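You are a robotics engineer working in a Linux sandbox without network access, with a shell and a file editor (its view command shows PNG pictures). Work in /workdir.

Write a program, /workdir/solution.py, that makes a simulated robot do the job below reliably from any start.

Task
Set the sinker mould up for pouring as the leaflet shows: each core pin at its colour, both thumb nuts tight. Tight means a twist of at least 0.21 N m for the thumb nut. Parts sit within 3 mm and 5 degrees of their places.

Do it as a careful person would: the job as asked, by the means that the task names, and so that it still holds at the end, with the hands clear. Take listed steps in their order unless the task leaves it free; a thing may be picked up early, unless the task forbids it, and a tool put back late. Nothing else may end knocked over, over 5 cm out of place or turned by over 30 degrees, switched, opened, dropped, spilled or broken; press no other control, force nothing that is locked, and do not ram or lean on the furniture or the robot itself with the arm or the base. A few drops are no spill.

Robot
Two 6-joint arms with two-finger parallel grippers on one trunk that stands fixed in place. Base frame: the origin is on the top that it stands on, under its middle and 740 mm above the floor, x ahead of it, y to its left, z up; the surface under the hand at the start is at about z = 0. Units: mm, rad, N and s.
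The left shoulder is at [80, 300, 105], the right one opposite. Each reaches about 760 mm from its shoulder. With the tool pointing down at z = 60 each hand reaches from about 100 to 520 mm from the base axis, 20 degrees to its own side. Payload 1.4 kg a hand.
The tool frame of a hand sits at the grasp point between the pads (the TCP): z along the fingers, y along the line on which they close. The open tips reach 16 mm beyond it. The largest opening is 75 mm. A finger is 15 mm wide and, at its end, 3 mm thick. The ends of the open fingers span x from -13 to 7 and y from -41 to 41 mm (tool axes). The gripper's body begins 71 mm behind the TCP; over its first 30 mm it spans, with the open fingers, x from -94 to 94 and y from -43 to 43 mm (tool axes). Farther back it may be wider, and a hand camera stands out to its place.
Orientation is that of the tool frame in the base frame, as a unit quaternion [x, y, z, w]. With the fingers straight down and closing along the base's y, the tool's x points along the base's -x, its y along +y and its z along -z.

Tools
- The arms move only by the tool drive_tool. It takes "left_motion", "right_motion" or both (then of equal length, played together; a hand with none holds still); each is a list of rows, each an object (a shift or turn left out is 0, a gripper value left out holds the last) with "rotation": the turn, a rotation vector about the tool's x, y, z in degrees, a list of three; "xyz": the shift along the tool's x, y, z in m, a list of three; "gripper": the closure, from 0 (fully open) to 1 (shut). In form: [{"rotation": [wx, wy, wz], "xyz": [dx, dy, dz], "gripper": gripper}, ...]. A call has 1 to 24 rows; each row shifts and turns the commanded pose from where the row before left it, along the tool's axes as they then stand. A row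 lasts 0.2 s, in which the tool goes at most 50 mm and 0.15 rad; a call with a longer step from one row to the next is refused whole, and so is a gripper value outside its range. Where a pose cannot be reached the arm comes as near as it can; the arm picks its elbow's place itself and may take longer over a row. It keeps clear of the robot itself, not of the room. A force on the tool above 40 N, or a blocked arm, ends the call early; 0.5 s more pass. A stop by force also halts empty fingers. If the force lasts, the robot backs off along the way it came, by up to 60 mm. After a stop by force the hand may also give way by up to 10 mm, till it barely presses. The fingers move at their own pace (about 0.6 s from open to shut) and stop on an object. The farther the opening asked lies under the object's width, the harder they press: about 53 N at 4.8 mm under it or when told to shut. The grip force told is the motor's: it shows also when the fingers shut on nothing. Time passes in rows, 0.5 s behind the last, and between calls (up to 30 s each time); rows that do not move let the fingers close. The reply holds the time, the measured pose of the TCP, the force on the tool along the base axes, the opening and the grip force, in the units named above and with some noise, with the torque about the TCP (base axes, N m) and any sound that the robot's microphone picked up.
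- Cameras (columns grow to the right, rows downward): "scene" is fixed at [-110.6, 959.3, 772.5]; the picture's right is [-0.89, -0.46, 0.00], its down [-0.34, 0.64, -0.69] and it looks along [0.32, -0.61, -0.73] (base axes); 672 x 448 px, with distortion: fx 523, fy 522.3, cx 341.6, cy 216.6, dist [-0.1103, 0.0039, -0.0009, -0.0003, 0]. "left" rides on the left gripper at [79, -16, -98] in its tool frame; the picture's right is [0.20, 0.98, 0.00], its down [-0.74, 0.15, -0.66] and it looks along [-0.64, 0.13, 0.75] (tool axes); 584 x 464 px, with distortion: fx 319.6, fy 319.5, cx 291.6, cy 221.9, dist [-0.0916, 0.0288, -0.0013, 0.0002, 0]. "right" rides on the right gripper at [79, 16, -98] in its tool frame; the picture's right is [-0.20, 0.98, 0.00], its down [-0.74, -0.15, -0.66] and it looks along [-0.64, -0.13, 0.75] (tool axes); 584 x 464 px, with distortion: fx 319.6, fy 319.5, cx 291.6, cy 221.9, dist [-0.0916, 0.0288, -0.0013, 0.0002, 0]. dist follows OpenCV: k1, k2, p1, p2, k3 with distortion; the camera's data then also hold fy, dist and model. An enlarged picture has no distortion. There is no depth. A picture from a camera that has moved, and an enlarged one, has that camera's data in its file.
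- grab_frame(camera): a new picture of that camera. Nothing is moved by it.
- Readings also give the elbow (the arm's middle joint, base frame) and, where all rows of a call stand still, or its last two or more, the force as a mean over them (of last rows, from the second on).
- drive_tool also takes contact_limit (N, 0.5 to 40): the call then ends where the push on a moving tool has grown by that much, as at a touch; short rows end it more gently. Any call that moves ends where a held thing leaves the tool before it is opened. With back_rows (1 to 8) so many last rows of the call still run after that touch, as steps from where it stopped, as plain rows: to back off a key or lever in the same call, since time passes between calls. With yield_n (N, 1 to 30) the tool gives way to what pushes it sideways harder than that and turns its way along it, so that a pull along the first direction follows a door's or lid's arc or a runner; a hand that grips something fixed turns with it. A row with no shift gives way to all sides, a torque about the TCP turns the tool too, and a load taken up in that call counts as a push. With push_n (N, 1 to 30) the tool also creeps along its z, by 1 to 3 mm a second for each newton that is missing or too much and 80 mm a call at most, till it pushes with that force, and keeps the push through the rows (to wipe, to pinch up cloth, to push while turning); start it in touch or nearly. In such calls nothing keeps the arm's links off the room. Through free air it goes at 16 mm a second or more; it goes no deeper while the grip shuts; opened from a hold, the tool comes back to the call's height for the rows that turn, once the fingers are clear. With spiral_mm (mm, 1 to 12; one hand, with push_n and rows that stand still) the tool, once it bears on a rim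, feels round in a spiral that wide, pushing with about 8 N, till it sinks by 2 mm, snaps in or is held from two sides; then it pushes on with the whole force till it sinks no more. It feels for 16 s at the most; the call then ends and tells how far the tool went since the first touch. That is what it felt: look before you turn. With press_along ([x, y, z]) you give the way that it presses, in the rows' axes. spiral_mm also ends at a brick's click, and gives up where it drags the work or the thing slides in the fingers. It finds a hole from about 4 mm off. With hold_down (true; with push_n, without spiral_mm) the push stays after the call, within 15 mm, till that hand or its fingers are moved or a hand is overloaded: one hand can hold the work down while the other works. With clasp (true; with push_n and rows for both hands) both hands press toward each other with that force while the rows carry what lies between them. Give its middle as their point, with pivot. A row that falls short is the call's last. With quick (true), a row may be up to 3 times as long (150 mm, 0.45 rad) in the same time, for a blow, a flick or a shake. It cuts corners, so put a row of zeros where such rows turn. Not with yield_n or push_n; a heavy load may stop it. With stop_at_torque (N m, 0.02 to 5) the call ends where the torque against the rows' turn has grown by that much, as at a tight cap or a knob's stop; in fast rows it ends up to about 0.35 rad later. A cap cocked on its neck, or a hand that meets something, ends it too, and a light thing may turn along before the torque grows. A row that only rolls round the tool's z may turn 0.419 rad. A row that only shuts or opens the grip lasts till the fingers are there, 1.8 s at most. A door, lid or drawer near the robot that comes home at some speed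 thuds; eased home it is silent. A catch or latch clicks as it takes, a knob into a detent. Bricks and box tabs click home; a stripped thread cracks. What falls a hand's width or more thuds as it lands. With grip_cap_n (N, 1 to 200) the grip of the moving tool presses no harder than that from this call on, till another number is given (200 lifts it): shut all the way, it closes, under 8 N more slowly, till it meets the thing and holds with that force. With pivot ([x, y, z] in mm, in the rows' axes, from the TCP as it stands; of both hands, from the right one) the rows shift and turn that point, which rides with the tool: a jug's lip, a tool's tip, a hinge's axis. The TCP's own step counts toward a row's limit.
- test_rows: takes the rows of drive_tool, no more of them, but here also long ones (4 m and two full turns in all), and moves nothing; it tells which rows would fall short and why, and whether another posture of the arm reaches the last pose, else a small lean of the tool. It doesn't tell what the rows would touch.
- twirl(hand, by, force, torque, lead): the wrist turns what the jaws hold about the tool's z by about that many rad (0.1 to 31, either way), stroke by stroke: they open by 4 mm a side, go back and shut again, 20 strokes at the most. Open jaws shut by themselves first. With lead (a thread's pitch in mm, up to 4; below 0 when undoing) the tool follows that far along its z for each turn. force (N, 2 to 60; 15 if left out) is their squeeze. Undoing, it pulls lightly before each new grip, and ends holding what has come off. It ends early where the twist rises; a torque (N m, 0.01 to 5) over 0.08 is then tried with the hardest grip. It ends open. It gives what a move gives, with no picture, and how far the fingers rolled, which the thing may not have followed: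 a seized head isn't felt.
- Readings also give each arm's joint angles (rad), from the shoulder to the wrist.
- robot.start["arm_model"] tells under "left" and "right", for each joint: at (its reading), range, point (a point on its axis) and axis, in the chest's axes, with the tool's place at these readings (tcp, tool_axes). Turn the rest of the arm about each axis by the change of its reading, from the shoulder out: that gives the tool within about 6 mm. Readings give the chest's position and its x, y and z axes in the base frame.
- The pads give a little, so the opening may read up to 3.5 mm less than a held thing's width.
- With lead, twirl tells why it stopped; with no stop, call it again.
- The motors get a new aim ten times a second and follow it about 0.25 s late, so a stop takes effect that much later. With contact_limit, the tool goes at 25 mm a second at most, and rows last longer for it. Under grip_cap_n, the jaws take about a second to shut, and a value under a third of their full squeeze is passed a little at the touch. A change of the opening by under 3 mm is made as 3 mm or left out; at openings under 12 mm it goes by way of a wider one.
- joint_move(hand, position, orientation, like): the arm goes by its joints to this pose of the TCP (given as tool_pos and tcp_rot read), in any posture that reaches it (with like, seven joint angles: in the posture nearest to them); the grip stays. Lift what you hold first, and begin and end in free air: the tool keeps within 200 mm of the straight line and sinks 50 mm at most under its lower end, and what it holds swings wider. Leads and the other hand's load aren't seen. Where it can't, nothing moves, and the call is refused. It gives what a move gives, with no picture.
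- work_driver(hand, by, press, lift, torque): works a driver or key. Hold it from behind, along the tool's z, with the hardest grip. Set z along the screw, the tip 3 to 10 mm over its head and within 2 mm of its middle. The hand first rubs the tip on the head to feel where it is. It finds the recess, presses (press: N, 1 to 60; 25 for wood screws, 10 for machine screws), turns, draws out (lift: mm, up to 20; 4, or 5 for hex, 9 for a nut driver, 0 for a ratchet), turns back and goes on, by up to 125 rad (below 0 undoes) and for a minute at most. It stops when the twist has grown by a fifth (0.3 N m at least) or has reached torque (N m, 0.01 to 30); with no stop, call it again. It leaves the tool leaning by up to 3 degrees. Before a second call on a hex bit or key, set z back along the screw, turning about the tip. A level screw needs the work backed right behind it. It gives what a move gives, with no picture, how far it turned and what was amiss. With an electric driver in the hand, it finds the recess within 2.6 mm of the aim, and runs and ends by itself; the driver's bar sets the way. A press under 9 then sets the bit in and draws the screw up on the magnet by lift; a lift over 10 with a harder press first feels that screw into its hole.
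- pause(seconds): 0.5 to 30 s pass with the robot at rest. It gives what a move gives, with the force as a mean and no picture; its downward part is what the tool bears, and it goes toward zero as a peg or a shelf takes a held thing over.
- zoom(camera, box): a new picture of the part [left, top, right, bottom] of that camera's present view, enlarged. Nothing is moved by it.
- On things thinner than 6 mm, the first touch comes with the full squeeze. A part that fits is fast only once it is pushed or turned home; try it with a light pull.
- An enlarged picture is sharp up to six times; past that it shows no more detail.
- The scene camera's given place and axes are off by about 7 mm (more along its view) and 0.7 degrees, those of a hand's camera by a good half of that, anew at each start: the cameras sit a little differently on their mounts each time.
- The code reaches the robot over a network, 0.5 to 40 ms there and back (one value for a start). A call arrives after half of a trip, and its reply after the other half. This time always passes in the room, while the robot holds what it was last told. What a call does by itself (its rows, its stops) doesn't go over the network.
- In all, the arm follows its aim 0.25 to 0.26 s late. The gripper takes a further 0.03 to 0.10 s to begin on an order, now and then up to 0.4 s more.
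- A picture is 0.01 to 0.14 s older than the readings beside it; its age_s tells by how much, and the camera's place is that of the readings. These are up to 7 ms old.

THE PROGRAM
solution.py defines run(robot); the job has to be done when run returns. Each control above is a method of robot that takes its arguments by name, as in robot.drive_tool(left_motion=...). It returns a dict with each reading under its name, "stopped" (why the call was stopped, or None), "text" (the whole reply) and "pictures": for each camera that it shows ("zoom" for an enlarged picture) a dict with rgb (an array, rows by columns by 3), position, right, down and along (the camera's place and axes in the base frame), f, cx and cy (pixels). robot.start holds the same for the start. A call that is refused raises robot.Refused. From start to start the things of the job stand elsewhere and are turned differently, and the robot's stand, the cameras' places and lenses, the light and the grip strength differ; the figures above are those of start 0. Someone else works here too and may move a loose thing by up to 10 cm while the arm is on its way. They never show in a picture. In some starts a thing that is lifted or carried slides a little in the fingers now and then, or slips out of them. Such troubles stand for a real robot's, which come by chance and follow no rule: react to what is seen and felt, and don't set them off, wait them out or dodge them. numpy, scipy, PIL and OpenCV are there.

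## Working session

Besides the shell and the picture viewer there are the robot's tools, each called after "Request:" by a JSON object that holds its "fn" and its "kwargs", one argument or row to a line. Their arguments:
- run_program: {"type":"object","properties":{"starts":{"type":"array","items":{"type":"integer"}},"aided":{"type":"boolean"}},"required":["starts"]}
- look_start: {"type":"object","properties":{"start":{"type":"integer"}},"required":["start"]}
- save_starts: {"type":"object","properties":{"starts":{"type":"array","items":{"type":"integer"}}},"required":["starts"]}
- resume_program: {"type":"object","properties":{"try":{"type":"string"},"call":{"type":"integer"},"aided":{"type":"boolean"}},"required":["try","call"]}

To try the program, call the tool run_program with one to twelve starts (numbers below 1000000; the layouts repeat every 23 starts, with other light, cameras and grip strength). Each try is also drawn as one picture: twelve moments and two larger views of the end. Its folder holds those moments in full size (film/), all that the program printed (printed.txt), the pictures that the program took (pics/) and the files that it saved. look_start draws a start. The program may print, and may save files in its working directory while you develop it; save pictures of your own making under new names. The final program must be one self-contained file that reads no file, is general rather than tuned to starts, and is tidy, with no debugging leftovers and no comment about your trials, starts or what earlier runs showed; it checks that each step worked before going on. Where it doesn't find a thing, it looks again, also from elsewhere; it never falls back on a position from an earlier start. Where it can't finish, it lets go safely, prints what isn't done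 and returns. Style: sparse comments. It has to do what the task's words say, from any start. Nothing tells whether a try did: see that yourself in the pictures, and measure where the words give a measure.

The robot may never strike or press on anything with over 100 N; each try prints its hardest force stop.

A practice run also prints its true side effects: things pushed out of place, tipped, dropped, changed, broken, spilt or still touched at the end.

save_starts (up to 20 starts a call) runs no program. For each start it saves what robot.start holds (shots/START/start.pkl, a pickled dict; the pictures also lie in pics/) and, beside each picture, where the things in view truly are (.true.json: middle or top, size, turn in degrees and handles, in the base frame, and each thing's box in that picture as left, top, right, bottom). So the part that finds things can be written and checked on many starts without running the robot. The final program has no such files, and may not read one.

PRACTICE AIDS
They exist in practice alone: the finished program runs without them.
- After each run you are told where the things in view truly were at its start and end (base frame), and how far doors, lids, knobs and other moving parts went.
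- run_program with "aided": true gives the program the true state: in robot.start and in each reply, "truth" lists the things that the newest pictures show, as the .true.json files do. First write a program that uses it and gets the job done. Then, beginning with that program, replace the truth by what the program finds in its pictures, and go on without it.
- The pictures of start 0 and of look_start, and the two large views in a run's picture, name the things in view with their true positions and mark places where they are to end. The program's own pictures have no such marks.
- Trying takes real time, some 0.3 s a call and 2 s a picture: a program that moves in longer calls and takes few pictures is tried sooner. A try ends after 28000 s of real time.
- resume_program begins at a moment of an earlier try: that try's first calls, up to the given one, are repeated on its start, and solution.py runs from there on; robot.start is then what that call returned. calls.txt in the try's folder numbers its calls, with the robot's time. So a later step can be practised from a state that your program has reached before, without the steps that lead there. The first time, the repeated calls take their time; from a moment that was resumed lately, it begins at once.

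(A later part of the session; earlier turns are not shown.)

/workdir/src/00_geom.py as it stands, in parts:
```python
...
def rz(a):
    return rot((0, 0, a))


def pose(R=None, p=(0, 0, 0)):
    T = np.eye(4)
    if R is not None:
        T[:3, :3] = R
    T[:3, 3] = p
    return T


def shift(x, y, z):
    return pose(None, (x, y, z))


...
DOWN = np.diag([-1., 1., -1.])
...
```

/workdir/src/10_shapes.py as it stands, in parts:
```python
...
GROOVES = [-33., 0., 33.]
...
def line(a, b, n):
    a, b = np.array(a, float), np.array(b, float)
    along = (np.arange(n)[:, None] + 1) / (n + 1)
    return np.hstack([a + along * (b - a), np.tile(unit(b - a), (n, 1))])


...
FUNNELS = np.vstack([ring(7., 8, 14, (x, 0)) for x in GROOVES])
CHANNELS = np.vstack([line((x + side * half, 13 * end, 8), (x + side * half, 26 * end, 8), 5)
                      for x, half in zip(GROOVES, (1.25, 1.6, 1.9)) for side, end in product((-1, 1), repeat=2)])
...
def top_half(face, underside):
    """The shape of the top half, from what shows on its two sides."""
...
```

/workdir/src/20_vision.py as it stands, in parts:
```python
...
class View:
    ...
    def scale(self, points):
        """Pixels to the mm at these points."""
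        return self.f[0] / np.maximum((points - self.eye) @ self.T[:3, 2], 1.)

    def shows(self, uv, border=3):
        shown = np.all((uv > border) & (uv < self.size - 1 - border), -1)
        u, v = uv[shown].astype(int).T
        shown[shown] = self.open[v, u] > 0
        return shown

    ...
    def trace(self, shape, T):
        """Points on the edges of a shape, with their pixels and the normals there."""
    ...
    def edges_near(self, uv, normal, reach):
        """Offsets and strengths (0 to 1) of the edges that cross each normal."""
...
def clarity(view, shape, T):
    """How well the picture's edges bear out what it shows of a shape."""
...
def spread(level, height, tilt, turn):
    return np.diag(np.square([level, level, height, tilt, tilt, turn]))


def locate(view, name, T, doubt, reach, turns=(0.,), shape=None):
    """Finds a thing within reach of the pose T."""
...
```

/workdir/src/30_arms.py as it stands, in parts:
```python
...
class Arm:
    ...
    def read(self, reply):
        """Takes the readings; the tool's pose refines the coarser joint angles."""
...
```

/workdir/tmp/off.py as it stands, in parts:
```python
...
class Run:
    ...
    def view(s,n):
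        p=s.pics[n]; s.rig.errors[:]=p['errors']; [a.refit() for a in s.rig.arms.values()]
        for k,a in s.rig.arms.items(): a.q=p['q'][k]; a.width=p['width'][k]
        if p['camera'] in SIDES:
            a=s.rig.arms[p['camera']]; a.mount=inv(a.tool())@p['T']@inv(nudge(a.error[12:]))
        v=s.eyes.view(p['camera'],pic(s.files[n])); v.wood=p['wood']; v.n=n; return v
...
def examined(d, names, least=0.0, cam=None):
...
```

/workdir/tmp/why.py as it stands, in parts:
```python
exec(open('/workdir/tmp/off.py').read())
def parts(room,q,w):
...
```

```bash
cd /workdir && cat src/00_geom.py src/10_shapes.py
```

```text
"""Sets the sinker mould up: dowels, core pins, top half, spacers, thumb nuts.

Lengths are in mm, angles in rad; poses are 4 x 4 matrices in the base frame.
"""
from contextlib import contextmanager, suppress
from copy import copy
from dataclasses import dataclass, replace
from functools import cache, partial
from itertools import islice, permutations, product

import cv2
import numpy as np
from scipy import ndimage
from scipy.spatial.transform import Rotation


class Trouble(Exception):
    """A step did not work, and may be tried again."""


class Impasse(Exception):
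    """The job cannot go on."""


# ---------------------------------------------------------------- geometry

def rot(v):
    return cv2.Rodrigues(np.array(v, float))[0]


def rotvec(R):
    return Rotation.from_matrix(R).as_rotvec()


def rx(a):
    return rot((a, 0, 0))


def ry(a):
    return rot((0, a, 0))


def rz(a):
    return rot((0, 0, a))


def pose(R=None, p=(0, 0, 0)):
    T = np.eye(4)
    if R is not None:
        T[:3, :3] = R
    T[:3, 3] = p
    return T


def shift(x, y, z):
    return pose(None, (x, y, z))


def inv(T):
    return pose(T[:3, :3].T, -T[:3, :3].T @ T[:3, 3])


def apply(T, points):
    return np.asarray(points, float) @ T[:3, :3].T + T[:3, 3]


def nudge(d):
    return pose(rot(d[3:]), d[:3])


def moved(T, d):
    """T shifted and turned about its own origin, along the base axes."""
    return pose(rot(d[3:]) @ T[:3, :3], T[:3, 3] + d[:3])


def between(A, B):
    """The d for which moved(A, d) is B."""
    return np.r_[B[:3, 3] - A[:3, 3], rotvec(B[:3, :3] @ A[:3, :3].T)]


def norm(v):
    return np.linalg.norm(v, axis=-1)


def unit(v):
    return v / np.maximum(norm(v), 1e-9)[..., None]


def angle(a, b):
    return float(np.arccos(np.clip(unit(a) @ unit(b), -1, 1)))


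def heading(v):
    return float(np.arctan2(v[1], v[0]))


def lying(axis, centre):
    """A pose with z along the axis and y level."""
    z = unit(np.array(axis, float))
    y = unit(np.cross(UP, z))
    return pose(np.column_stack([np.cross(y, z), y, z]), centre)


UP = np.array([0., 0., 1.])
DOWN = np.diag([-1., 1., -1.])
SIDES = {'left': 1, 'right': -1}
JOINT_LOW = np.array([-2.583, -1.535, 0.035, -1.535, 0.035, -2.059])
JOINT_HIGH = np.array([3.019, 2.059, 3.054, 1.535, 3.106, 2.059])
UPPER_ARM, FOREARM, WRIST, HAND = 264., (-60., 0., 245.), 74.1, (44., 0., 166.2)
OPEN = 75.
TIP = 15.5


def links(side, q):
    """The frames of the six links and the tool, from the foot of the arm."""
    steps = [pose(rz(-side * q[0]), (0, 0, 105)), pose(ry(q[1]), (20, 0, 0)),
             pose(ry(q[2]), (0, 0, UPPER_ARM)), pose(ry(q[3]), FOREARM),
             pose(rx(side * (np.pi / 2 - q[4])), (0, 0, WRIST)), pose(rz(-side * q[5])),
             shift(*HAND)]
    for i in range(1, 7):
        steps[i] = steps[i - 1] @ steps[i]
    return steps


def solve_joints(side, T):
    """Joint angles, elbow up, for a tool pose seen from the foot of the arm; or None."""
    wrist = T[:3, 3] - T[:3, :3] @ HAND - (0, 0, 105)
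    swing = heading(wrist)
    R = rz(-swing) @ T[:3, :3]
    lean = -np.arcsin(np.clip(R[1, 2], -1, 1))
    pitch = np.arctan2(R[0, 2], R[2, 2]) % (2 * np.pi)
    roll = heading((rx(-lean) @ ry(-pitch) @ R)[:, 0])
    out = norm(wrist[:2]) - 20 - WRIST * np.sin(pitch)
    up = wrist[2] - WRIST * np.cos(pitch)
    a, b = UPPER_ARM, norm(FOREARM)
    cos_bend = (out * out + up * up - a * a - b * b) / (2 * a * b)
    if abs(cos_bend) > 0.97:
        return None
    bend = np.arccos(cos_bend)
    shoulder = np.arctan2(out, up) - np.arctan2(b * np.sin(bend), a + b * cos_bend)
    elbow = bend - np.arctan2(FOREARM[0], FOREARM[2])
    return np.array([-side * swing, shoulder, elbow, pitch - shoulder - elbow,
                     np.pi / 2 - side * lean, -side * roll])


# ---------------------------------------------------------------- shapes
# A shape gives, for an eye in its own frame, rows of (point, direction) on the edges it shows.
# The mould's frame: on the table under the block, x from 10 g to 30 g, y away from the marks.

HOLES = [(-54., 13.), (54., 13.)]
STUDS = [(-72., -6.), (72., -6.)]
GROOVES = [-33., 0., 33.]
RAIL_TOP, PARTING, STUD_TOP = 19.5, 26., 69.
COLOURS = ('red', 'yellow', 'blue')


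def line(a, b, n):
    a, b = np.array(a, float), np.array(b, float)
    along = (np.arange(n)[:, None] + 1) / (n + 1)
    return np.hstack([a + along * (b - a), np.tile(unit(b - a), (n, 1))])


def ring(r, z, n, at=(0, 0)):
    a = np.arange(n) * 2 * np.pi / n
    c, s = np.cos(a), np.sin(a)
    return np.column_stack([at[0] + r * c, at[1] + r * s, z + 0 * a, -s, c, 0 * a])


def frame(x0, x1, y0, y1, z, gap):
    corners = np.array([(x0, y0, z), (x1, y0, z), (x1, y1, z), (x0, y1, z), (x0, y0, z)])
    return np.vstack([line(a, b, max(2, int(norm(b - a) / gap)))
                      for a, b in zip(corners, corners[1:])])


def faces_eye(E, eye):
    return (eye[0] - E[:, 0]) * E[:, 4] > (eye[1] - E[:, 1]) * E[:, 3]


def flanks(r, z0, z1, n, eye, at=(0, 0)):
    to_eye = eye[:2] - at
    half = np.arccos(min(1., r / max(norm(to_eye), 1e-6)))
    spots = [at + r * np.array([np.cos(a), np.sin(a)])
             for a in (heading(to_eye) - half, heading(to_eye) + half)]
    return np.vstack([line((*p, z0), (*p, z1), n) for p in spots])


def slab(outline, z_low, eye):
    """The silhouette of an upright prism, from the outline of its top."""
    E = outline.copy()
    E[faces_eye(E, eye), 2] = z_low
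    return E


def behind(points, eye, low, high):
    """Which points a box hides from the eye."""
    ray = eye - points + 1e-9
    a, b = (low - points) / ray, (high - points) / ray
    return np.maximum(a, b).min(1) > np.maximum(0, np.minimum(a, b).max(1))


def not_behind(E, eye, boxes):
    for low, high in boxes:
        E = E[~behind(E[:, :3], eye, np.add(low, 0.4), np.add(high, -0.4))]
    return E


def turned(profile, rims, bores=(), n=36):
    """The shape of a round part, from its (radius, z) profile and the corners that show."""
    r, z = np.array(profile, float).T
    rings = [ring(r[i], z[i], n if r[i] > 3 else 10) for i in rims] + list(map(ring, bores, z[[0, -1]], (n, n)))
    walls = [i for i in range(len(r) - 1) if r[i] == r[i + 1]]
    steps = np.array([0.4, 1, 2, 4, 7, 11, 16])[:, None, None]

    def shape(eye):
        E = np.vstack(rings + [flanks(r[i], z[i], z[i + 1], int((z[i + 1] - z[i]) ** 0.75), eye)
                               for i in walls])
        way = E[:, :3] + steps * unit(eye - E[:, :3])
        inside = norm(way[..., :2]) < np.interp(way[..., 2], z, r, 0, 0) - 0.03
        return E[~inside.any(0)]
    return shape


PLATE = frame(-99.8, 99.8, -74.8, 34.9, 7.1, 5)
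MARKS = np.vstack([frame(x - 9.05, x + 9.05, -73.45, -65.35, 8.35, 2.6) for x in GROOVES])
BOLTS = np.vstack([ring(5.25, 12.8, 10, (x, -60)) for x in (-88, 88)])
RAIL = frame(-49.8, 49.8, -55.9, -40.3, 18.7, 7)
BLOCK = np.vstack([frame(-86, 86, -27.05, 27.05, PARTING, 4)]
                  + [ring(5.15, PARTING, 16, at) for at in HOLES])
TOP_RIM = frame(-86, 86, -27, 27, 8, 4)
TOP_HOLES = np.vstack([ring(5.5, 8, 20, at) for at in HOLES] + [ring(4.8, 8, 20, at) for at in STUDS])
FUNNELS = np.vstack([ring(7., 8, 14, (x, 0)) for x in GROOVES])
CHANNELS = np.vstack([line((x + side * half, 13 * end, 8), (x + side * half, 26 * end, 8), 5)
                      for x, half in zip(GROOVES, (1.25, 1.6, 1.9)) for side, end in product((-1, 1), repeat=2)])
TOP_FACE = np.vstack([TOP_RIM, TOP_HOLES, FUNNELS])
TOP_UNDERSIDE = np.vstack([TOP_RIM, TOP_HOLES, CHANNELS])
TOP_EDGE = frame(-86, 86, -8, 8, 27, 4)
PIN_BOARD = frame(-109.7, 109.7, -56.7, 56.7, 7.5, 6)
RACKS = np.vstack([frame(60, 96, -44, 44, 20, 5)] + [ring(5.5, 20, 30, (78, y)) for y in (-22, 22)]
                  + [frame(-22.5, -12.5, y - 12.5, y + 12.5, 13, 4) for y in (-44, 0, 44)])
PEG_BOARD = frame(-112.2, 112.2, -39.7, 39.7, 9.5, 5)


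def stud_edges(at, z_low, eye):
    crown = ring(3.9, STUD_TOP - 1, 20, at)
    return np.vstack([flanks(3.9, z_low, STUD_TOP - 2, 10, eye, at), crown[~faces_eye(crown, eye)]])


def open_mould(eye):
    E = [slab(PLATE, 1.1, eye), MARKS, BOLTS, RAIL, BLOCK] + [stud_edges(s, 28, eye) for s in STUDS]
    return not_behind(np.vstack(E), eye, [((-86, -27, 8), (86, 27, 26)),
                                          ((-49, -55, 8), (49, -41, 18.5))])


def shut_mould(eye):
    E = [slab(PLATE, 1.1, eye), MARKS, BOLTS, TOP_FACE + (0, 0, 34, 0, 0, 0)]
    E += [stud_edges(s, 44, eye) for s in STUDS]
    return not_behind(np.vstack(E), eye, [((-86, -27, 8), (86, 27, 42))]
                      + [((x - 7, -63, 19), (x + 7, -27, 33)) for x in GROOVES])


def edge_on(eye):
    return abs(eye[2]) < 35


def top_half(face, underside):
    """The shape of the top half, from what shows on its two sides."""
    def shape(eye):
        if edge_on(eye):
            return TOP_EDGE[:, (0, 2, 1, 3, 5, 4)] * (1, np.sign(eye[1]), 1, 1, 1, 1)
        return face if eye[2] > 0 else underside * (1, 1, -1, 1, 1, 1)
    return shape


dowel_head = turned([(5, 0), (5, 12.7), (3.8, 14)], (1, 2))


def pin_board(eye):
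    return np.vstack([slab(PIN_BOARD, 0.5, eye), RACKS])


def pegs(eye):
    """The stem and the antenna of the float kit beside the mould."""
    return np.vstack([flanks(2.5, 45, 160, 18, eye, (-82, 0)), flanks(5, 12, 55, 8, eye, (78, 0))])


def peg_board(eye):
    return np.vstack([slab(PEG_BOARD, 0.5, eye), pegs(eye), ring(22.7, 58, 24, (-2, 0))])


def solid(x0, x1, y0, y1, z0, z1, corner=0.):
    """An upright box with rounded corners: centre, half sizes, corner radius."""
    low, high = np.array([x0, y0, z0], float), np.array([x1, y1, z1], float)
    return np.r_[(low + high) / 2, (high - low) / 2, corner]


def post(r, z0, z1, at=(0, 0)):
    return solid(at[0] - r, at[0] + r, at[1] - r, at[1] + r, z0, z1, r)


@dataclass(frozen=True)
class Grasp:
    width: float
    pinch: tuple         # the point of the tool at which the part is pinched
    along: float = 0.    # where that is on the part's z
    tilt: float = 0.
    turn: float = 0.
    roll: float = 0.
    play: float = 18.    # how much wider than the part the fingers come
    toll: float = 0.
    aside: bool = False  # whether it only serves to put the part down better

    @property
    def hold(self):
        """The part's pose in the tool frame."""
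        return pose(DOWN @ ry(self.tilt) @ rz(self.turn) @ rx(self.roll), self.pinch) @ shift(0, 0, -self.along)

    @property
    def opening(self):
        return min(self.width + self.play, OPEN)


@dataclass
class Kind:
    shape: object
    solids: list
    count: int = 1
    outline: np.ndarray = None  # edges of its top face
    skin: np.ndarray = None     # points that show its colour
    tint: str = None
    tell: object = None         # the shape of what tells it from its likes
    plain: float = 0.45         # the least score of a sighting that counts
    sure: float = 0.6           # the least score of one that ends the search
    rest: float = 0.            # height of its origin over what it rests on
    grasp: Grasp = None
    weight: float = 0.
    catches: tuple = ()         # the heights over its place at which it may catch


KINDS = {
    'mould': Kind(open_mould,
                  [solid(-100, 100, -75, 35, 0, 8), solid(-86, 86, -27, 27, 0, PARTING),
                   solid(-50, 50, -56, -40, 0, RAIL_TOP)] + [post(4, 0, STUD_TOP, at) for at in STUDS]
                  + [post(6, 0, 13, (x, -60)) for x in (-88, 88)],
                  outline=np.vstack([PLATE, MARKS]), skin=RAIL[:, :3], tint='grey'),
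    'pin board': Kind(pin_board,
                      [solid(-110, 110, -57, 57, 0, 8), solid(60, 96, -44, 44, 0, 20)]
                      + [solid(-23, -12, y - 13, y + 13, 0, 13) for y in (-44, 0, 44)],
                      outline=PIN_BOARD, skin=frame(-90, 90, -40, 40, 8, 15)[:, :3], tint='dark wood',
                      tell=lambda eye: RACKS, plain=0.6),
    'peg board': Kind(peg_board,
                      [solid(-113, 113, -40, 40, 0, 10), solid(-100, -64, -18, 18, 0, 34),
                       post(12, 0, 165, (-82, 0)), post(26, 0, 60, (-2, 0)), post(10, 0, 68, (78, 0))],
                      outline=PEG_BOARD, skin=frame(-100, 100, -30, 30, 10, 15)[:, :3], tint='dark wood',
                      tell=pegs, plain=0.72),
    'stand': Kind(None, [post(51, 0, 45)]),
    'foot': Kind(None, [solid(-36, 36, -100, 100, 0, 4), post(36, 0, 140)]),
    'top': Kind(top_half(TOP_FACE, TOP_UNDERSIDE), [solid(-86, 86, -27, 27, -8, 8)], outline=TOP_FACE,
                skin=frame(-80, 80, -22, 22, 8, 15)[:, :3], tint='grey', tell=top_half(TOP_HOLES, TOP_HOLES),
                plain=0.55, rest=8, grasp=Grasp(54, (0, 0, TIP + 1)), weight=3.8, catches=(43, 26, 15)),
    'dowel': Kind(turned([(3.8, -14), (5, -12.7), (5, 12.7), (3.8, 14)], (0, 1, 2, 3), n=24),
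                  [post(5, -14, 14)], 2, ring(4.6, 13.5, 24), ring(2, 14, 6)[:, :3], 'grey',
                  rest=14, grasp=Grasp(10, (0, 0, TIP - 5), 9), catches=(13,)),
    'spacer': Kind(turned([(9.35, -5), (9.95, -4.3), (9.95, 4.3), (9.35, 5)], (1, 2), (4.46, 4.46)),
                   [post(10, -5, 5)], 2, np.vstack([ring(9.8, 5, 36), ring(4.46, 5, 20)]),
                   ring(7, 5, 12)[:, :3], 'grey', lambda eye: ring(4.46, 5 * np.sign(eye[2]), 24),
                   sure=0.72, rest=5, grasp=Grasp(20, (0, 0, TIP - 2.5)), catches=(27, 10)),
    'nut': Kind(turned([(9, -7.5), (9.01, -1.71), (15.15, -1.7), (15.15, 6.4), (14, 7.5)],
                       (0, 1, 2, 3), (5.2, 4.3)),
                [post(15.5, -7.5, 7.5)], 2, np.vstack([ring(15, 7.5, 40), ring(4.3, 7.5, 24)]),
                ring(9, 7.5, 12)[:, :3], 'yellow', lambda eye: ring(4.3, 7.5, 24) if eye[2] > 0 else ring(9, -7.5, 24),
                rest=7.5, grasp=Grasp(30.5, (0, 0, TIP - 6), 2.5), catches=(17,)),
}
KINDS.update({colour: Kind(
    turned([(5, -17), (7, -15), (7, 15), (5, 17), (shaft, 17.01), (shaft, 76)], (0, 1, 2, 3, 5), n=30),
    [post(6.5, -17, 17), post(1.8, 17, 77)], skin=np.vstack([ring(5, z, 8) for z in (-12, -4, 4, 12)])[:, :3],
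    tint=colour, tell=partial(flanks, shaft, 22, 75, 25),
    rest=6.5, grasp=Grasp(13, (0, 0, TIP - 4), tilt=np.pi / 2), catches=(2,))
    for colour, shaft in zip(COLOURS, (1.05, 1.4, 1.7))})
LYING_DOWEL = replace(KINDS['dowel'], outline=frame(-13.5, 13.5, -4.5, 4.5, 0, 1), rest=5)
TOP_ON_EDGE = replace(KINDS['top'], outline=TOP_EDGE, rest=27)
BOARDS = ('peg board', 'pin board')
ROUND = ('dowel', 'spacer', 'nut')
PARTS = ('dowel', *COLOURS, 'top', 'spacer', 'nut')


@dataclass(eq=False)
class Thing:
    name: str
    T: np.ndarray
    score: float = 0.
    cov: np.ndarray = None
    placed: bool = False

    @property
    def kind(self):
        return KINDS[self.name]

    @property
    def at(self):
        return self.T[:3, 3]

    @property
    def upright(self):
        return abs(self.T[2, 2]) > 0.8

    @property
    def underside(self):
        return self.at[2] - (self.kind.rest if self.upright else self.kind.grasp.width / 2 + 15 * abs(self.T[2, 2]))

    @property
    def plain(self):
        return self.score > self.kind.plain + 0.08 * (self.name in ROUND and not self.upright)

    @property
    def sure(self):
        return self.score > self.kind.sure

    @property
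    def span(self):
        return apply(self.T, np.vstack([hull(box) for box in self.kind.solids]))


def hull(box):
    """Points that span a solid."""
    if box[6]:
        return np.vstack([ring(box[6], box[2] + z, 12, box[:2])[:, :3] for z in (-box[5], box[5])])
    return box[:3] + box[3:6] * list(product((-1, 1), repeat=3))


def beside(points, box):
    """How far points lie outside a solid, seen from above."""
    return (abs(points - box[:3]) - box[3:6])[..., :2].max(-1)


def beads(a, b, n, r):
    return np.column_stack([np.linspace(a, b, n), np.full(n, r)])


def rods(*parts):
    return np.vstack([beads(a, b, int(norm(np.subtract(b, a)) / 22) + 2, r) for a, b, r in parts])


def carry(T, balls):
    return np.column_stack([apply(T, balls[:, :3]), balls[:, 3]])


def balls_of(kind):
    """Balls (centre, radius) that roughly fill a kind of thing."""
    balls = []
    for box in kind.solids:
        r = box[3:6].min()
        ticks = [np.linspace(r - half, half - r, 2 * int(np.ceil((half - r) / 12)) + 1) for half in box[3:6]]
        balls += [(*box[:3] + p, r) for p in product(*ticks) if not box[6] or norm(p[:2]) < box[6] - r + 0.1]
    return np.array(balls)


# A finger, from its tip back: z, the x of its slanted edge, thickness.
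FINGER = np.array([(TIP, -4, 3), (-14, -30, 7), (-35, -50, 14), (-47, -70, 19), (-55, -95, 22),
                   (-75, -95, 22)])


def finger_slice(z, side, width, n=2):
    back, thick = (np.interp(-z, -FINGER[:, 0], FINGER[:, i]) for i in (1, 2))
    return [(x, side * (width / 2 + y), z) for x in np.linspace(back, 7, n) for y in (0, thick)]


def hand_bodies(width, own_view):
    """Convex bodies that make up the hand, in the tool frame."""
    bodies = [finger_slice(a, side, width) + finger_slice(b, side, width)
              for a, b in zip(FINGER[:, 0], FINGER[1:, 0]) for side in (-1, 1)]
    bodies.append(hull(solid(-96, 10, -48, 48, -103, -71)))
    return bodies if own_view else bodies + [hull(solid(-80, 110, -40, 40, -190, -90))]


def fingertips(width):
    return [solid(-20, 7, *sorted(side * np.array([0.5, 5]) + side * width / 2), -30, TIP) for side in (-1, 1)]


@cache
def hand_balls(width):
    balls = [(*p, r) for back, n, r in ((0, 4, 0), (4, 3, 0), (9, 3, 0), (15, 4, 1), (23, 5, 2),
                                        (33, 6, 3), (45, 6, 4), (58, 6, 5), (68, 7, 6), (83, 4, 6))
             for side in (-1, 1) for p in finger_slice(TIP - back, side, width, n)]
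    balls += [(x, y, -85, 16) for x in (-80, -44, -5) for y in (-32, 0, 32)]
    balls += [(-44, 0, z, 36) for z in (-115, -145, -175)] + [(x, 0, -124, 16) for x in (10, 35, 60)]
    return np.array(balls + [(88, y, -111, 18) for y in (-18, 18)], float)


ROUGH_HAND = np.array([(0, 0, -15, 35), (-45, 0, -75, 62), (-44, 0, -150, 42), (30, 0, -115, 35),
                       (85, 0, -111, 36)], float)
LINK_BALLS = {1: beads((0, 0, 0), (0, 0, UPPER_ARM), 8, 44),
              2: np.vstack([(0, 0, 0, 48), (-40, 0, 20, 48), beads((-60, 0, 40), FOREARM, 7, 38)]),
              3: np.array([(-25, 0, 30, 36), (-58, 0, WRIST, 40)], float)}
POLE = np.vstack([(0, 0, 50, 45), beads((-5, 0, 85), (-140, 0, 510), 16, 26)])
FOLDED = np.array([0, -0.45, 1.6, 1.4, np.pi / 2, 0])


def arm_balls(frames):
    return np.vstack([carry(frames[link], balls) for link, balls in LINK_BALLS.items()])


# The controller keeps the hand off the pole and off each arm's foot, shoulder and upper arm.
GUARDED = [rods(((0, 0, 24), (-57, 0, 91), 50), ((5, 0, 75), (-88, 0, 294), 22)),
           rods(((0, -68, 29), (0, 68, 29), 42)), rods(((6, -8, -14), (13, 2, -8), 49)),
           rods(((5, 0, 18), (-20, 0, 198), 38))]


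@cache
def guarded_hand(side, width):
    camera = rods(((88, -29, -110), (97, -16, -117), 11), ((2, -4, -127), (84, -14, -102), 13))
    body = rods(((-28, 6, -104), (-86, 0, -186), 42), ((-22, -24, -87), (-26, 24, -62), 25),
                ((-84, -25, -77), (-89, 31, -83), 20))
    finger = rods(((3, 2, 5), (3, 25, -66), 11), ((-19, -6, -20), (-77, 13, -68), 25)) + (0, width / 2, 0, 0)
    return np.vstack([camera * (1, side, 1, 1), body, finger, finger * (1, -1, 1, 1)])
```

```bash
cd /workdir && cat src/20_vision.py
```

```text
# ---------------------------------------------------------------- pictures

OPPONENT = np.array([[.58, 1.1, .6], [.58, -1.1, .6], [.58, 0, -1.2]], np.float32)


def camera_pose(picture):
    axes = np.column_stack([picture['right'], picture['down'], picture['along']])
    return pose(Rotation.from_matrix(axes).as_matrix(), picture['position'])


def sample(image, uv):
    uv = np.clip(uv, -9999, 9999).astype(np.float32)
    if uv.ndim == 2:
        return sample(image, uv[None])[0]
    return cv2.remap(image, uv, None, cv2.INTER_LINEAR, borderMode=cv2.BORDER_REPLICATE)


def shades(rgb):
    """Log redness, blueness and brightness."""
    r, g, b = np.moveaxis(np.log(np.asarray(rgb, np.float32) + 8), -1, 0)
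    return np.stack([r - g, b - (r + g) / 2, (r + g + b) / 3], -1)


def has_tint(shade, tint):
    """Tests shades that are taken relative to the table's wood."""
    red, blue, bright = np.moveaxis(shade, -1, 0)
    return {'red': (red > 0.42) & (blue > -0.38),
            'yellow': (blue < -0.25) & (red > -0.22) & (red < 0.3),
            'blue': (blue > 0.72) & (red < -0.3),
            'grey': (blue > 0.13) & (red < 0.02),
            'brown': (blue < 0.13) & (blue > -0.25) & (red > -0.12) & (red < 0.35),
            'dark wood': (abs(blue) < 0.2) & (red > 0.02) & (red < 0.35) & (bright < -0.08),
            'wood': (abs(blue) < 0.13) & (abs(red) < 0.1)}[tint]


def edge_field(image, mask, blur):
    """Edge directions as doubled angles, of length near 1 on clear edges."""
    image = cv2.GaussianBlur(image, (0, 0), blur)
    gx, gy = cv2.Sobel(image, -1, 1, 0, scale=0.125), cv2.Sobel(image, -1, 0, 1, scale=0.125)
    xx, yy, xy = (np.einsum('ijk,ijk->ij', a, b) for a, b in ((gx, gx), (gy, gy), (gx, gy)))
    floor = 9 * np.median((xx + yy)[mask]) + 1 / blur ** 2 if mask.any() else 1.
    return (np.dstack([xx - yy, 2 * xy]) * (mask / (xx + yy + floor))[..., None]).astype(np.float32)


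def doubled(n):
    return np.column_stack([n[:, 0] ** 2 - n[:, 1] ** 2, 2 * n[:, 0] * n[:, 1]])


class View:
    """A picture, with the pose of its camera and a mask of what the robot leaves open."""

    def __init__(self, picture, T, camera='scene', q=None):
        self.rgb, self.T, self.camera, self.q = picture['rgb'], T, camera, q
        self.size = np.array(self.rgb.shape[1::-1])
        self.f = np.array([picture['f'], picture.get('fy', picture['f'])])
        self.centre = np.array([picture['cx'], picture['cy']])
        self.dist = np.array(picture.get('dist', np.zeros(5)), float)
        self.wood = np.zeros(3)
        self.open = np.ones(self.rgb.shape[:2], np.uint8)
        self.screens = []
        self.image = cv2.GaussianBlur(self.rgb.astype(np.float32), (0, 0), 0.7) @ OPPONENT
        self.grain = float(np.median(norm(self.image[::3, 2:] - self.image[::3, :-2]))) / 2

    @property
    def eye(self):
        return self.T[:3, 3]

    def project(self, points):
        P = (np.asarray(points, float) - self.eye) @ self.T[:3, :3]
        depth = np.maximum(P[..., 2], 1.)
        x, y = P[..., 0] / depth, P[..., 1] / depth
        k1, k2, p1, p2, k3 = self.dist
        r = np.minimum(x * x + y * y, 2.)
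        gain = 1 + r * (k1 + r * (k2 + r * k3)) + np.clip(2 * (p1 * y + p2 * x), -0.01, 0.01)
        return np.stack([x * gain + p2 * r, y * gain + p1 * r], -1) * self.f + self.centre

    def ray(self, uv):
        K = np.array([[self.f[0], 0, self.centre[0]], [0, self.f[1], self.centre[1]], [0, 0, 1]])
        flat = cv2.undistortPoints(np.array(uv, float).reshape(1, 1, 2), K, self.dist)
        return self.T[:3, :3] @ unit(np.append(flat, 1))

    def at_height(self, uv, z):
        ray = self.ray(uv)
        return self.eye + ray * (z - self.eye[2]) / min(ray[2], -0.02)

    def scale(self, points):
        """Pixels to the mm at these points."""
        return self.f[0] / np.maximum((points - self.eye) @ self.T[:3, 2], 1.)

    def shows(self, uv, border=3):
        shown = np.all((uv > border) & (uv < self.size - 1 - border), -1)
        u, v = uv[shown].astype(int).T
        shown[shown] = self.open[v, u] > 0
        return shown

    def steep(self, points, least=0.42):
        return unit(self.eye - points)[..., 2] > least

    def sees(self, points):
        return self.shows(self.project(points), 12) & self.steep(points)

    def copy(self):
        twin = copy(self)
        twin.open = self.open.copy()
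        return twin

    def paint(self, mask, points, margin, value):
        """Fills in the convex body that these points span."""
        points = points[(points - self.eye) @ self.T[:3, 2] > 10]
        if len(points) > 1:
            outline = cv2.convexHull(np.clip(self.project(points), -2e4, 2e4).astype(np.int32))
            cv2.fillConvexPoly(mask, outline, value)
            rim = int(2 * margin * np.median(self.scale(points)))
            cv2.polylines(mask, [outline], True, value, int(np.clip(rim, 1, 600)))

    def hide(self, points, margin):
        self.paint(self.open, points, margin, 0)

    def screen(self, T, box):
        """Notes a solid that may hide edges; a round one is turned to face the eye."""
        T = T @ shift(*box[:3])
        if box[6]:
            T = T @ pose(rz(heading(apply(inv(T), self.eye))))
        self.screens = [*self.screens, (inv(T), box[3:6] + 1)]

    def shade_map(self):
        return shades(cv2.GaussianBlur(self.rgb, (0, 0), 1.2)) - self.wood.astype(np.float32)

    def shade(self, points):
        uv = self.project(points)
        shown = self.shows(uv)
        return shades(np.median(sample(self.rgb, uv[shown] if shown.any() else uv), 0)) - self.wood

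    def blobs(self, tint, z, smallest, largest):
        """Centre and long axis, at height z, of each patch of that tint and area."""
        mask = has_tint(self.shade_map(), tint)
        n, labels, stats, centres = cv2.connectedComponentsWithStats(mask * self.open)
        for i in range(1, n):
            if stats[i, 4] < 12:
                continue
            centre = self.at_height(centres[i], z)
            if smallest < stats[i, 4] / self.scale(centre) ** 2 < largest:
                spread = np.cov(np.nonzero(labels == i)[::-1])
                yield centre, self.at_height(centres[i] + np.linalg.eigh(spread)[1][:, 1], z) - centre

    def trace(self, shape, T):
        """Points on the edges of a shape, with their pixels and the normals there."""
        E = shape(apply(inv(T), self.eye))
        points = apply(T, E[:, :3])
        uv = self.project(points)
        along = unit(self.project(apply(T, E[:, :3] + 0.1 * E[:, 3:])) - uv)
        for into, half in self.screens:
            uv[behind(apply(into, points), apply(into, self.eye), -half, half)] = -9999
        return E[:, :3], uv, along[:, ::-1] * (1, -1)

    def edges_near(self, uv, normal, reach):
        """Offsets and strengths (0 to 1) of the edges that cross each normal."""
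        steps = np.arange(-np.ceil(reach) - 2, np.ceil(reach) + 2.1, 0.5)
        spots = uv[:, None] + steps[:, None] * normal[:, None]
        along = (normal[:, ::-1] * (1, -1))[:, None]
        profile = sum(sample(self.image, spots + k * along) for k in (-1.6, 0, 1.6)) / 3
        slope = norm(profile[:, 4:] - profile[:, :-4]) / 2
        a, b, c = slope[:, :-2], slope[:, 1:-1], slope[:, 2:]
        peak = (b >= a) & (b > c)
        offset = steps[3:-3] + peak * 0.25 * (a - c) / np.minimum(a - 2 * b + c, -1e-6)
        return offset, peak * b * b / (b * b + (1.6 * self.grain + 0.6) ** 2)


def fit(view, shape, T, expected, doubt, reach):
    """Draws a shape onto the picture's edges. Gives its pose, a score and its covariance."""
    prior = np.linalg.inv(doubt)
    scale = view.scale(T[:3, 3])
    sharp = max(0.6, 0.13 * scale)
    for span in np.geomspace(max(reach, 3 * sharp), 3 * sharp, 3):
        points, uv, normal = view.trace(shape, T)
        shown = view.shows(uv)
        if shown.sum() < 12:
            return expected, 0., doubt
        points, uv, normal = points[shown], uv[shown], normal[shown]
        offsets, strengths = view.edges_near(uv, normal, span)
        P = apply(T, points)
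        slide = np.column_stack([((view.project(P + d) - uv) * normal).sum(1) * 100
                                 for d in np.eye(3) * 0.01])
        J = np.hstack([slide, np.cross(P - T[:3, 3], slide)])
        rows, start, step = np.arange(len(uv)), T, np.zeros(6)
        for width in np.geomspace(span / 1.5, span / 3, 3):
            gaps = offsets - (J @ step)[:, None]
            weights = strengths * np.exp(-0.5 * (gaps / width) ** 2)
            best = weights.argmax(1)
            weighted = J.T * weights[rows, best] / sharp ** 2
            cov = np.linalg.inv(weighted @ J + prior)
            step += cov @ (weighted @ gaps[rows, best] - prior @ between(expected, T))
            T = moved(start, step)
    return T, weights[rows, best].sum() / max(len(rows), 0.4 * len(shown)), cov


def clarity(view, shape, T):
    """How well the picture's edges bear out what it shows of a shape."""
    _, uv, normal = view.trace(shape, T)
    shown = view.shows(uv)
    if shown.sum() < 6:
        return 0.3
    sharp = max(0.9, 0.25 * view.scale(T[:3, 3]))
    offsets, strengths = view.edges_near(uv[shown], normal[shown], 2 * sharp)
    return (strengths * np.exp(-0.5 * (offsets / sharp) ** 2)).max(1).mean()


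def spread(level, height, tilt, turn):
    return np.diag(np.square([level, level, height, tilt, tilt, turn]))


def locate(view, name, T, doubt, reach, turns=(0.,), shape=None):
    """Finds a thing within reach of the pose T."""
    shape, tell = (shape, None) if shape else (KINDS[name].shape, KINDS[name].tell)
    scale = view.scale(T[:3, 3])
    step = max(1., reach * scale / 22, 0.3 * scale)
    field = edge_field(view.image, view.open > 0, max(1., 0.6 * step))
    ticks = np.arange(0, reach * scale + step, step)
    shifts = np.array(list(product(np.r_[-ticks[:0:-1], ticks], repeat=2)), np.float32)
    middle = view.project(T[:3, 3])
    guesses = []
    for turn in turns:
        guess = moved(T, (0, 0, 0, 0, 0, turn))
        _, uv, normal = view.trace(shape, guess)
        spots = np.clip(uv, -9999, 9999).astype(np.float32)[:, None] + shifts
        match = np.einsum('ijk,ik->j', cv2.remap(field, spots, None, cv2.INTER_NEAREST),
                          doubled(normal))
        for _ in range(3):
            i = match.argmax()
            swing = rot(np.cross(view.ray(middle), view.ray(middle + shifts[i])))
            guesses.append((match[i], pose(swing, view.eye - swing @ view.eye) @ guess))
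            match[norm(shifts - shifts[i]) < 2.5 * step] = -np.inf
    guesses.sort(key=lambda g: -g[0])
    fits = [Thing(name, *fit(view, shape, g, T, doubt, 3 * step)) for _, g in guesses[:5]]
    for thing in fits if tell else ():
        thing.score = np.sqrt(thing.score * clarity(view, tell, thing.T))
    return max(fits, key=lambda thing: thing.score)


def outlines(view, kind, area, cell, turns, least):
    """Poses at which the top face of a kind of thing matches the picture, best first."""
    z = kind.rest + kind.outline[:, 2].mean()
    shown = area[view.shows(view.project(area + z * UP), 0)]
    if len(shown) < 4:
        return []
    low, high = shown.min(0) - 30, shown.max(0) + 30
    x, y = np.meshgrid(np.arange(low[0], high[0], cell), np.arange(low[1], high[1], cell))
    uv = view.project(np.dstack([x, y, z + 0 * x]))
    smooth = cv2.GaussianBlur(view.image, (0, 0), max(0.3, 0.4 * cell * np.median(view.scale(shown))))
    field = edge_field(sample(smooth, uv), view.shows(uv), 1.)
    half = int(norm(kind.outline[:, :2]).max() / cell) + 2
    scores = []
    for turn in turns:
        u, v, _ = np.round(kind.outline[:, :3] @ rz(turn).T / cell + half).astype(int).T
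        kernel = np.zeros((2 * half + 1, 2 * half + 1, 2), np.float32)
        np.add.at(kernel, (v, u), -doubled(kind.outline[:, 3:] @ rz(turn).T) / len(u))
        scores.append(sum(cv2.filter2D(field[..., i], -1, kernel[..., i],
                                       borderType=cv2.BORDER_CONSTANT) for i in (0, 1)))
    best, which = np.max(scores, 0), np.argmax(scores, 0)
    peaks = np.argwhere((best > least) & (best == ndimage.maximum_filter(best, 9)))
    return [pose(rz(turns[which[i, j]]), (x[i, j], y[i, j], kind.rest))
            for i, j in sorted(peaks, key=lambda p: -best[p[0], p[1]])[:150]]


def looks_right(view, name, T):
    kind = KINDS[name]
    r, _, half = kind.solids[0][3:6]
    skin = line((-r, 0, 2 - half), (-r, 0, half - 2), 6) if name in ROUND and abs(T[2, 2]) < 0.5 else kind.skin
    return bool(has_tint(view.shade(apply(T, skin[:, :3])), kind.tint))


def on_table(view, name, T):
    """Whether wood shows round a thing, unlike round the drawings on a leaflet."""
    reach = KINDS[name].solids[0][3:6].max() + 15
    uv = view.project(ring(reach, 0, 40, T[:2, 3])[:, :3])
    wood = has_tint(shades(sample(view.rgb, uv)) - view.wood, 'brown')[view.shows(uv)]
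    return wood.sum() > 0.3 * len(wood)


def find_large(view, name, area):
    """The best match for a board, the mould or its top half; or None."""
    whole = 2 * np.pi if name == 'mould' else np.pi
    guesses = [T for T in outlines(view, KINDS[name], area, 3., np.arange(0, whole, 0.05), 0.15)
               if looks_right(view, name, T) and on_table(view, name, T)][:7]
    if name != 'mould':
        guesses += [T @ pose(rz(np.pi)) for T in guesses]
    found = [locate(view, name, T, spread(20, 3, 0.015, 0.1), 8, (-0.03, 0, 0.03)) for T in guesses]
    # In doubt, a board is taken to face the worker's side of the table.
    return max(found, key=lambda thing: thing.score + 0.1 * thing.T[0, 0] * (name in BOARDS), default=None)


def find_fallen_top(view, area):
    """The best match for a top half that leans on something or stands on its edge; or None."""
    def matches(kind):
        return outlines(view, kind, area, 3., np.arange(0, np.pi, 0.05), 0.1)[:5]

    slants = [ry(pitch) for pitch in (0, -0.17, 0.17, -0.35, 0.35)] + [rx(-0.35), rx(0.35)]
    guesses = [T @ pose(R) for z in (18, 30, 45) for T in matches(replace(KINDS['top'], rest=z)) for R in slants]
    guesses += [T @ pose(rx(np.pi / 2)) for T in matches(TOP_ON_EDGE)]
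    found = [locate(view, 'top', T @ pose(rz(turn)), spread(20, 15, 0.15, 0.1), 25, np.arange(-0.1, 0.11, 0.04))
             for T in guesses if looks_right(view, 'top', T) for turn in (0, np.pi)]
    found = [top for top in found if top.score > 0.7 and abs(unit(view.eye - top.at) @ top.T[:3, 2]) > 0.35]
    return max(found, key=lambda thing: thing.score, default=None)


def faced(view, T):
    """The pose of a top half, turned over if the picture shows its other side."""
    eye = apply(inv(T), view.eye)
    if edge_on(eye):
        return T
    face, underside = (T, T @ pose(DOWN))[::1 if eye[2] > 0 else -1]
    funnels, channels = (clarity(view, top_half(FUNNELS, CHANNELS), side) for side in (face, underside))
    return underside if channels > max(0.3, 0.6 * funnels) else face


def runs_through(pin, mould):
    shaft = apply(inv(mould.T) @ pin.T, line((0, 0, 17), (0, 0, 80), 10)[:, :3])
    return any(np.all(abs(shaft - box[:3]) < box[3:6] - 3, 1).any() for box in mould.kind.solids)


def pitched(view, pin, levels, mould):
    """A pin at the slope that fits best, its handle as high as it is or on a level near that."""
    axis, uv = unit(pin.T[:3, 2] * (1, 1, 0)), view.project(pin.at)
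    levels = {round(z) for z in (pin.underside, *levels) if abs(z - pin.underside) < 11}
    poses = [lying(axis + slope * UP, view.at_height(uv, level + pin.kind.rest + 15 * abs(slope)))
             for level in levels for slope in np.arange(-0.2 * (level > 4), 0.33, 0.05)]
    return max((locate(view, pin.name, T, spread(5, 0.05, 0.01, 0.03), 4, (-0.02, 0, 0.02)) for T in poses),
               key=lambda thing: thing.score - 0.1 * abs(thing.T[2, 2]) - 0.3 * runs_through(thing, mould))


def find_lying_dowels(view, area):
    guesses = [lying(axis, centre - 3 * UP) for centre, axis in view.blobs('grey', 8, 50, 450)]
    matches = (lying(T[:3, 0], T[:3, 3])
               for T in outlines(view, LYING_DOWEL, area, 1.2, np.arange(0, np.pi, 0.16), 0.28))
    guesses += islice((T for T in matches if looks_right(view, 'dowel', T)), 12)
    found = [locate(view, 'dowel', T, spread(10, 0.5, 0.01, 0.3), 6, np.arange(-0.6, 0.61, 0.12)) for T in guesses]
    return [thing for thing in found if view.shows(view.project(thing.span)).mean() > 0.8]


def find_on_rim(view, name):
    """Spacers or nuts that stand on their rims and show a face."""
    r = KINDS[name].grasp.width / 2
    found = [max((locate(view, name, lying(rz(turn)[:, 0], centre), spread(10, 0.5, 0.01, 1), 6,
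                         np.arange(-0.75, 0.8, 0.15)) for turn in np.arange(4) * np.pi / 2),
                 key=lambda thing: thing.score)
             for centre, _ in view.blobs(KINDS[name].tint, r, r * r, 5 * r * r)]
    return [thing for thing in found if abs(unit(view.eye - thing.at) @ thing.T[:3, 2]) > 0.3
            and view.shows(view.project(thing.span)).mean() > 0.8]


def find_small(view, area):
    """Dowels, core pins, spacers and nuts."""
    found = find_lying_dowels(view, area)
    for name in ROUND:
        found += [locate(view, name, T, spread(10, 0.5, 0.01, 0.01), 2)
                  for T in outlines(view, KINDS[name], area, 0.8, [0.], 0.35)[:12] if looks_right(view, name, T)]
    for colour in COLOURS:
        for centre, axis in view.blobs(colour, 6.5, 150, 900):
            found += [locate(view, colour, lying(way * unit(axis) + slope * UP, centre),
                             spread(10, 1, 0.04, 0.3), 5, np.arange(-0.4, 0.41, 0.04))
                      for way in (-1, 1) for slope in (0, 0.14)]
    return [thing for thing in found if looks_right(view, thing.name, thing.T)]
```

```bash
cd /workdir && cat > tmp/t.py <<'EOF'
exec(open('/workdir/tmp/off.py').read())
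def grooved(v,T,end):
    LN=np.vstack([line((x,12*end,8),(x,26*end,8),8) for x in GROOVES])
    _,uv,nm=v.trace(lambda e:LN,T); sh=v.shows(uv)
    if sh.sum()<6: return -1
    o,s=v.edges_near(uv[sh],nm[sh],1.5*v.scale(T[:3,3])); return s.max(1).mean()
for d in sorted(glob.glob('/workdir/runs/036_*')):
    out=[]
    for r,n,name,G,S,sc in examined(d,['top'],.55):
        v=r.view(n)
        if S[2,3]>22: continue
        b=max((locate(v,'top',shift(*S[:3,3])@pose(rz(a)),spread(5,3,.08,.2),3,np.arange(-.2,.21,.02)) for a in np.arange(0,6.28,.39)),key=lambda t:t.score)
        out.append('%d:%.2f f%.2f c%.2f G%.2f/%.2f'%(n,b.score,*[clarity(v,top_half(FUNNELS,CHANNELS),s) for s in (b.T,b.T@pose(DOWN))],grooved(v,b.T,1),grooved(v,b.T,-1)))
    print(d[-3:],' | '.join(out),flush=True)
EOF
time python tmp/t.py; cat tmp/off.py
```

```text
116 543:0.79 f0.58 c0.13 G0.18/0.74 | 546:0.80 f0.55 c0.18 G0.26/0.83 | 576:0.80 f0.59 c0.16 G0.16/0.74 | 579:0.80 f0.53 c0.19 G0.26/0.80 | 612:0.79 f0.30 c0.56 G1.00/1.00 | 615:0.79 f0.29 c0.55 G1.00/1.00 | 618:0.79 f0.27 c0.41 G1.00/1.00 | 748:0.80 f0.32 c0.58 G1.00/0.99 | 751:0.80 f0.29 c0.63 G0.99/1.00 | 1112:0.47 f0.28 c0.32 G1.00/1.00 | 1116:0.81 f0.34 c0.78 G1.00/0.97 | 1120:0.82 f0.32 c0.72 G1.00/0.98 | 1367:0.80 f0.61 c0.16 G0.19/0.76 | 1373:0.80 f0.58 c0.18 G0.22/0.83
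122 543:0.81 f0.59 c0.18 G0.31/0.76 | 546:0.83 f0.57 c0.21 G0.37/0.80 | 961:0.84 f0.62 c0.21 G0.31/0.81 | 964:0.82 f0.61 c0.21 G0.43/0.78
131 523:0.78 f0.80 c0.12 G0.20/0.69 | 528:0.78 f0.74 c0.12 G0.22/0.71 | 724:0.68 f0.31 c0.32 G1.00/1.00 | 727:0.73 f0.35 c0.67 G1.00/1.00 | 730:0.72 f0.36 c0.54 G1.00/1.00 | 1066:0.70 f0.55 c0.14 G0.20/0.75 | 1070:0.72 f0.54 c0.16 G0.39/0.74
146 428:0.79 f0.73 c0.13 G0.22/0.70 | 431:0.76 f0.66 c0.17 G0.31/0.68 | 760:0.75 f0.34 c0.15 G1.00/1.00 | 765:0.74 f0.32 c0.23 G1.00/0.99 | 791:0.71 f0.28 c0.58 G0.99/0.98 | 794:0.74 f0.32 c0.67 G0.99/0.95 | 797:0.74 f0.33 c0.52 G0.99/0.97 | 1130:0.74 f0.58 c0.21 G0.43/0.80 | 1133:0.76 f0.61 c0.24 G0.53/0.76
148 410:0.86 f0.63 c0.17 G0.26/0.77 | 413:0.84 f0.60 c0.17 G0.30/0.79 | 725:0.84 f0.60 c0.16 G0.21/0.70 | 728:0.83 f0.57 c0.21 G0.26/0.74 | 1091:0.83 f0.72 c0.14 G0.11/0.73 | 1094:0.82 f0.70 c0.18 G0.18/0.73
150 368:0.88 f0.67 c0.23 G0.40/0.80 | 371:0.86 f0.65 c0.17 G0.29/0.79 | 374:0.86 f0.61 c0.22 G0.37/0.79
import glob,json,pickle,sys,time
for f in sorted(glob.glob('/workdir/src/*.py')): exec(compile(open(f).read(),f,'exec'))
np.set_printoptions(precision=2,suppress=True,linewidth=190)
ASKED=[]
def pic(f):
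    import os
    if not os.path.exists(f) and '/000_' in f: f='/workdir/start0/pics/'+f.split('/')[-1]
    p=json.load(open(f[:-4]+'.json')); p['rgb']=cv2.imread(f)[...,::-1].copy(); return p
class Run:
    def __init__(s,d):
        s.d=d; s.L=pickle.load(open(d+'/log.pkl','rb')); s.pics={p['n']:p for p in s.L['pics']}
        fs=sorted(f for f in glob.glob(d+'/pics/*.png') if '/000_' not in f); fs.sort(key=lambda f:int(f.split('/')[-1].split('_')[0]))
        s.files=dict(zip(sorted(s.pics),fs))
        first=next(c[3] for c in s.L['calls'] if 'left_tool_pos' in c[3])
        class R: start=dict(first,pictures={c:pic(f'{d}/pics/000_{c}.png') for c in('scene','left','right')}); Refused=KeyError; test_rows=lambda s,**k: (ASKED.append(k),{'text':'every row'})[1]
        if 'start' in s.L: R.start.update(s.L['start'])
        s.robot=R(); s.rig=Rig(s.robot); s.eyes=Eyes(s.robot,s.rig); s.rig.errors[:]=s.L['errors']; [a.refit() for a in s.rig.arms.values()]; s.rig.first=s.L['first']; s.rig.cov=s.L['cov']
        s.things=[Thing(n,T,sc,None,p) for n,T,sc,p in s.L['things']]
    def view(s,n):
        p=s.pics[n]; s.rig.errors[:]=p['errors']; [a.refit() for a in s.rig.arms.values()]
        for k,a in s.rig.arms.items(): a.q=p['q'][k]; a.width=p['width'][k]
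        if p['camera'] in SIDES:
            a=s.rig.arms[p['camera']]; a.mount=inv(a.tool())@p['T']@inv(nudge(a.error[12:]))
        v=s.eyes.view(p['camera'],pic(s.files[n])); v.wood=p['wood']; v.n=n; return v
    def seeing(s,P,least=0):
        out=[]
        for n,p in s.pics.items():
            j=json.load(open(s.files[n][:-4]+'.json')); c=apply(inv(p['T']),P); uv=c[:2]/c[2]*j['f']+[j['cx'],j['cy']]
            if c[2]>0 and 60<uv[0]<520 and 60<uv[1]<400 and j['f']/c[2]>least: out.append((n,round(j['f']/c[2],1)))
        return out
def draw(v,shape,T,col=(0,255,0),im=None):
    im=v.rgb.copy() if im is None else im
    _,uv,_=v.trace(shape,T)
    for p,sh in zip(uv,v.shows(uv)):
        if abs(p).max()<5000: cv2.circle(im,tuple((p*8).round().astype(int)),8,col if sh else (255,0,255),-1,cv2.LINE_AA,3)
    return im
def save(ims,cols=3,sc=1,f='/workdir/tmp/m.png'):
    ims=[cv2.resize(i,None,fx=sc,fy=sc,interpolation=cv2.INTER_AREA) for i in ims]
    h=max(i.shape[0] for i in ims); w=max(i.shape[1] for i in ims); M=np.zeros((-(-len(ims)//cols)*h,min(cols,len(ims))*w,3),np.uint8)
    for k,i in enumerate(ims): M[k//cols*h:k//cols*h+i.shape[0],k%cols*w:k%cols*w+i.shape[1]]=i
    cv2.imwrite(f,M[...,::-1])
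def joint_log(r,name='left'):
    a=r.rig.arms[name]; T=None; out=[]
    for n,c,k,rep in r.L['calls']:
        if c=='joint_move' and k['hand']==name: T=pose(Rotation.from_quat(k['orientation']).as_matrix(),k['position']); Ts=[T]
        elif c=='drive_tool' and name+'_motion' in k and T is not None:
            Ts=[]
            for w in k[name+'_motion']: T=T@pose(rot(np.radians(w['rotation'])),np.array(w['xyz'])*1000); Ts.append(T)
        else: continue
        a.read(rep); out.append((n,np.array([solve_joints(a.side,inv(a.foot)@t) for t in Ts]),a.q.copy(),rep))
    return out
import re
def examined(d, names, least=0.0, cam=None):
    r=Run(d); out=[]
    for l in open(d+'/log.txt'):
        m=re.match(r'\[(\d+) .*examine (\w+) (\w+)\[(.*?)\] z\[(.*?)\] s(\S+) -> \w+\[(.*?)\] z\[(.*?)\] s(\S+)',l)
        if m and m[3] in names and float(m[9])>=least and (cam is None or m[2] in cam):
            f=lambda s:np.array(s.split(),float)
            mk=lambda p,z: pose(rot(np.cross(UP,unit(z))),p) if z[2]>.8 else lying(z,p)
            out.append((r,int(m[1]),m[3],mk(f(m[4]),f(m[5])),mk(f(m[7]),f(m[8])),float(m[9])))
    return out
def job_of(d):
    r=Run(d); j=Job(r.robot); L=r.L
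    j.rig.errors[:]=L['errors']; [a.refit() for a in j.arms]; j.rig.first=L['first']; j.rig.cov=L['cov']; j.rig.sightings=L['sightings']
    j.world.things=r.things; j.world.height=L['height']; j.world.bare=L['bare']; j.world.surveyed=True
    j.mould=j.world.named('mould')[0]; j.ready=[a for a in j.arms if j.rig.count(a.name)>=7]
    for a in j.arms:
        for c in L['calls'][::-1]:
            if a.name+'_joint angles' in c[3]: a.read(c[3]); break
    return j
real	0m56.855s
user	0m54.112s
sys	0m3.238s
```

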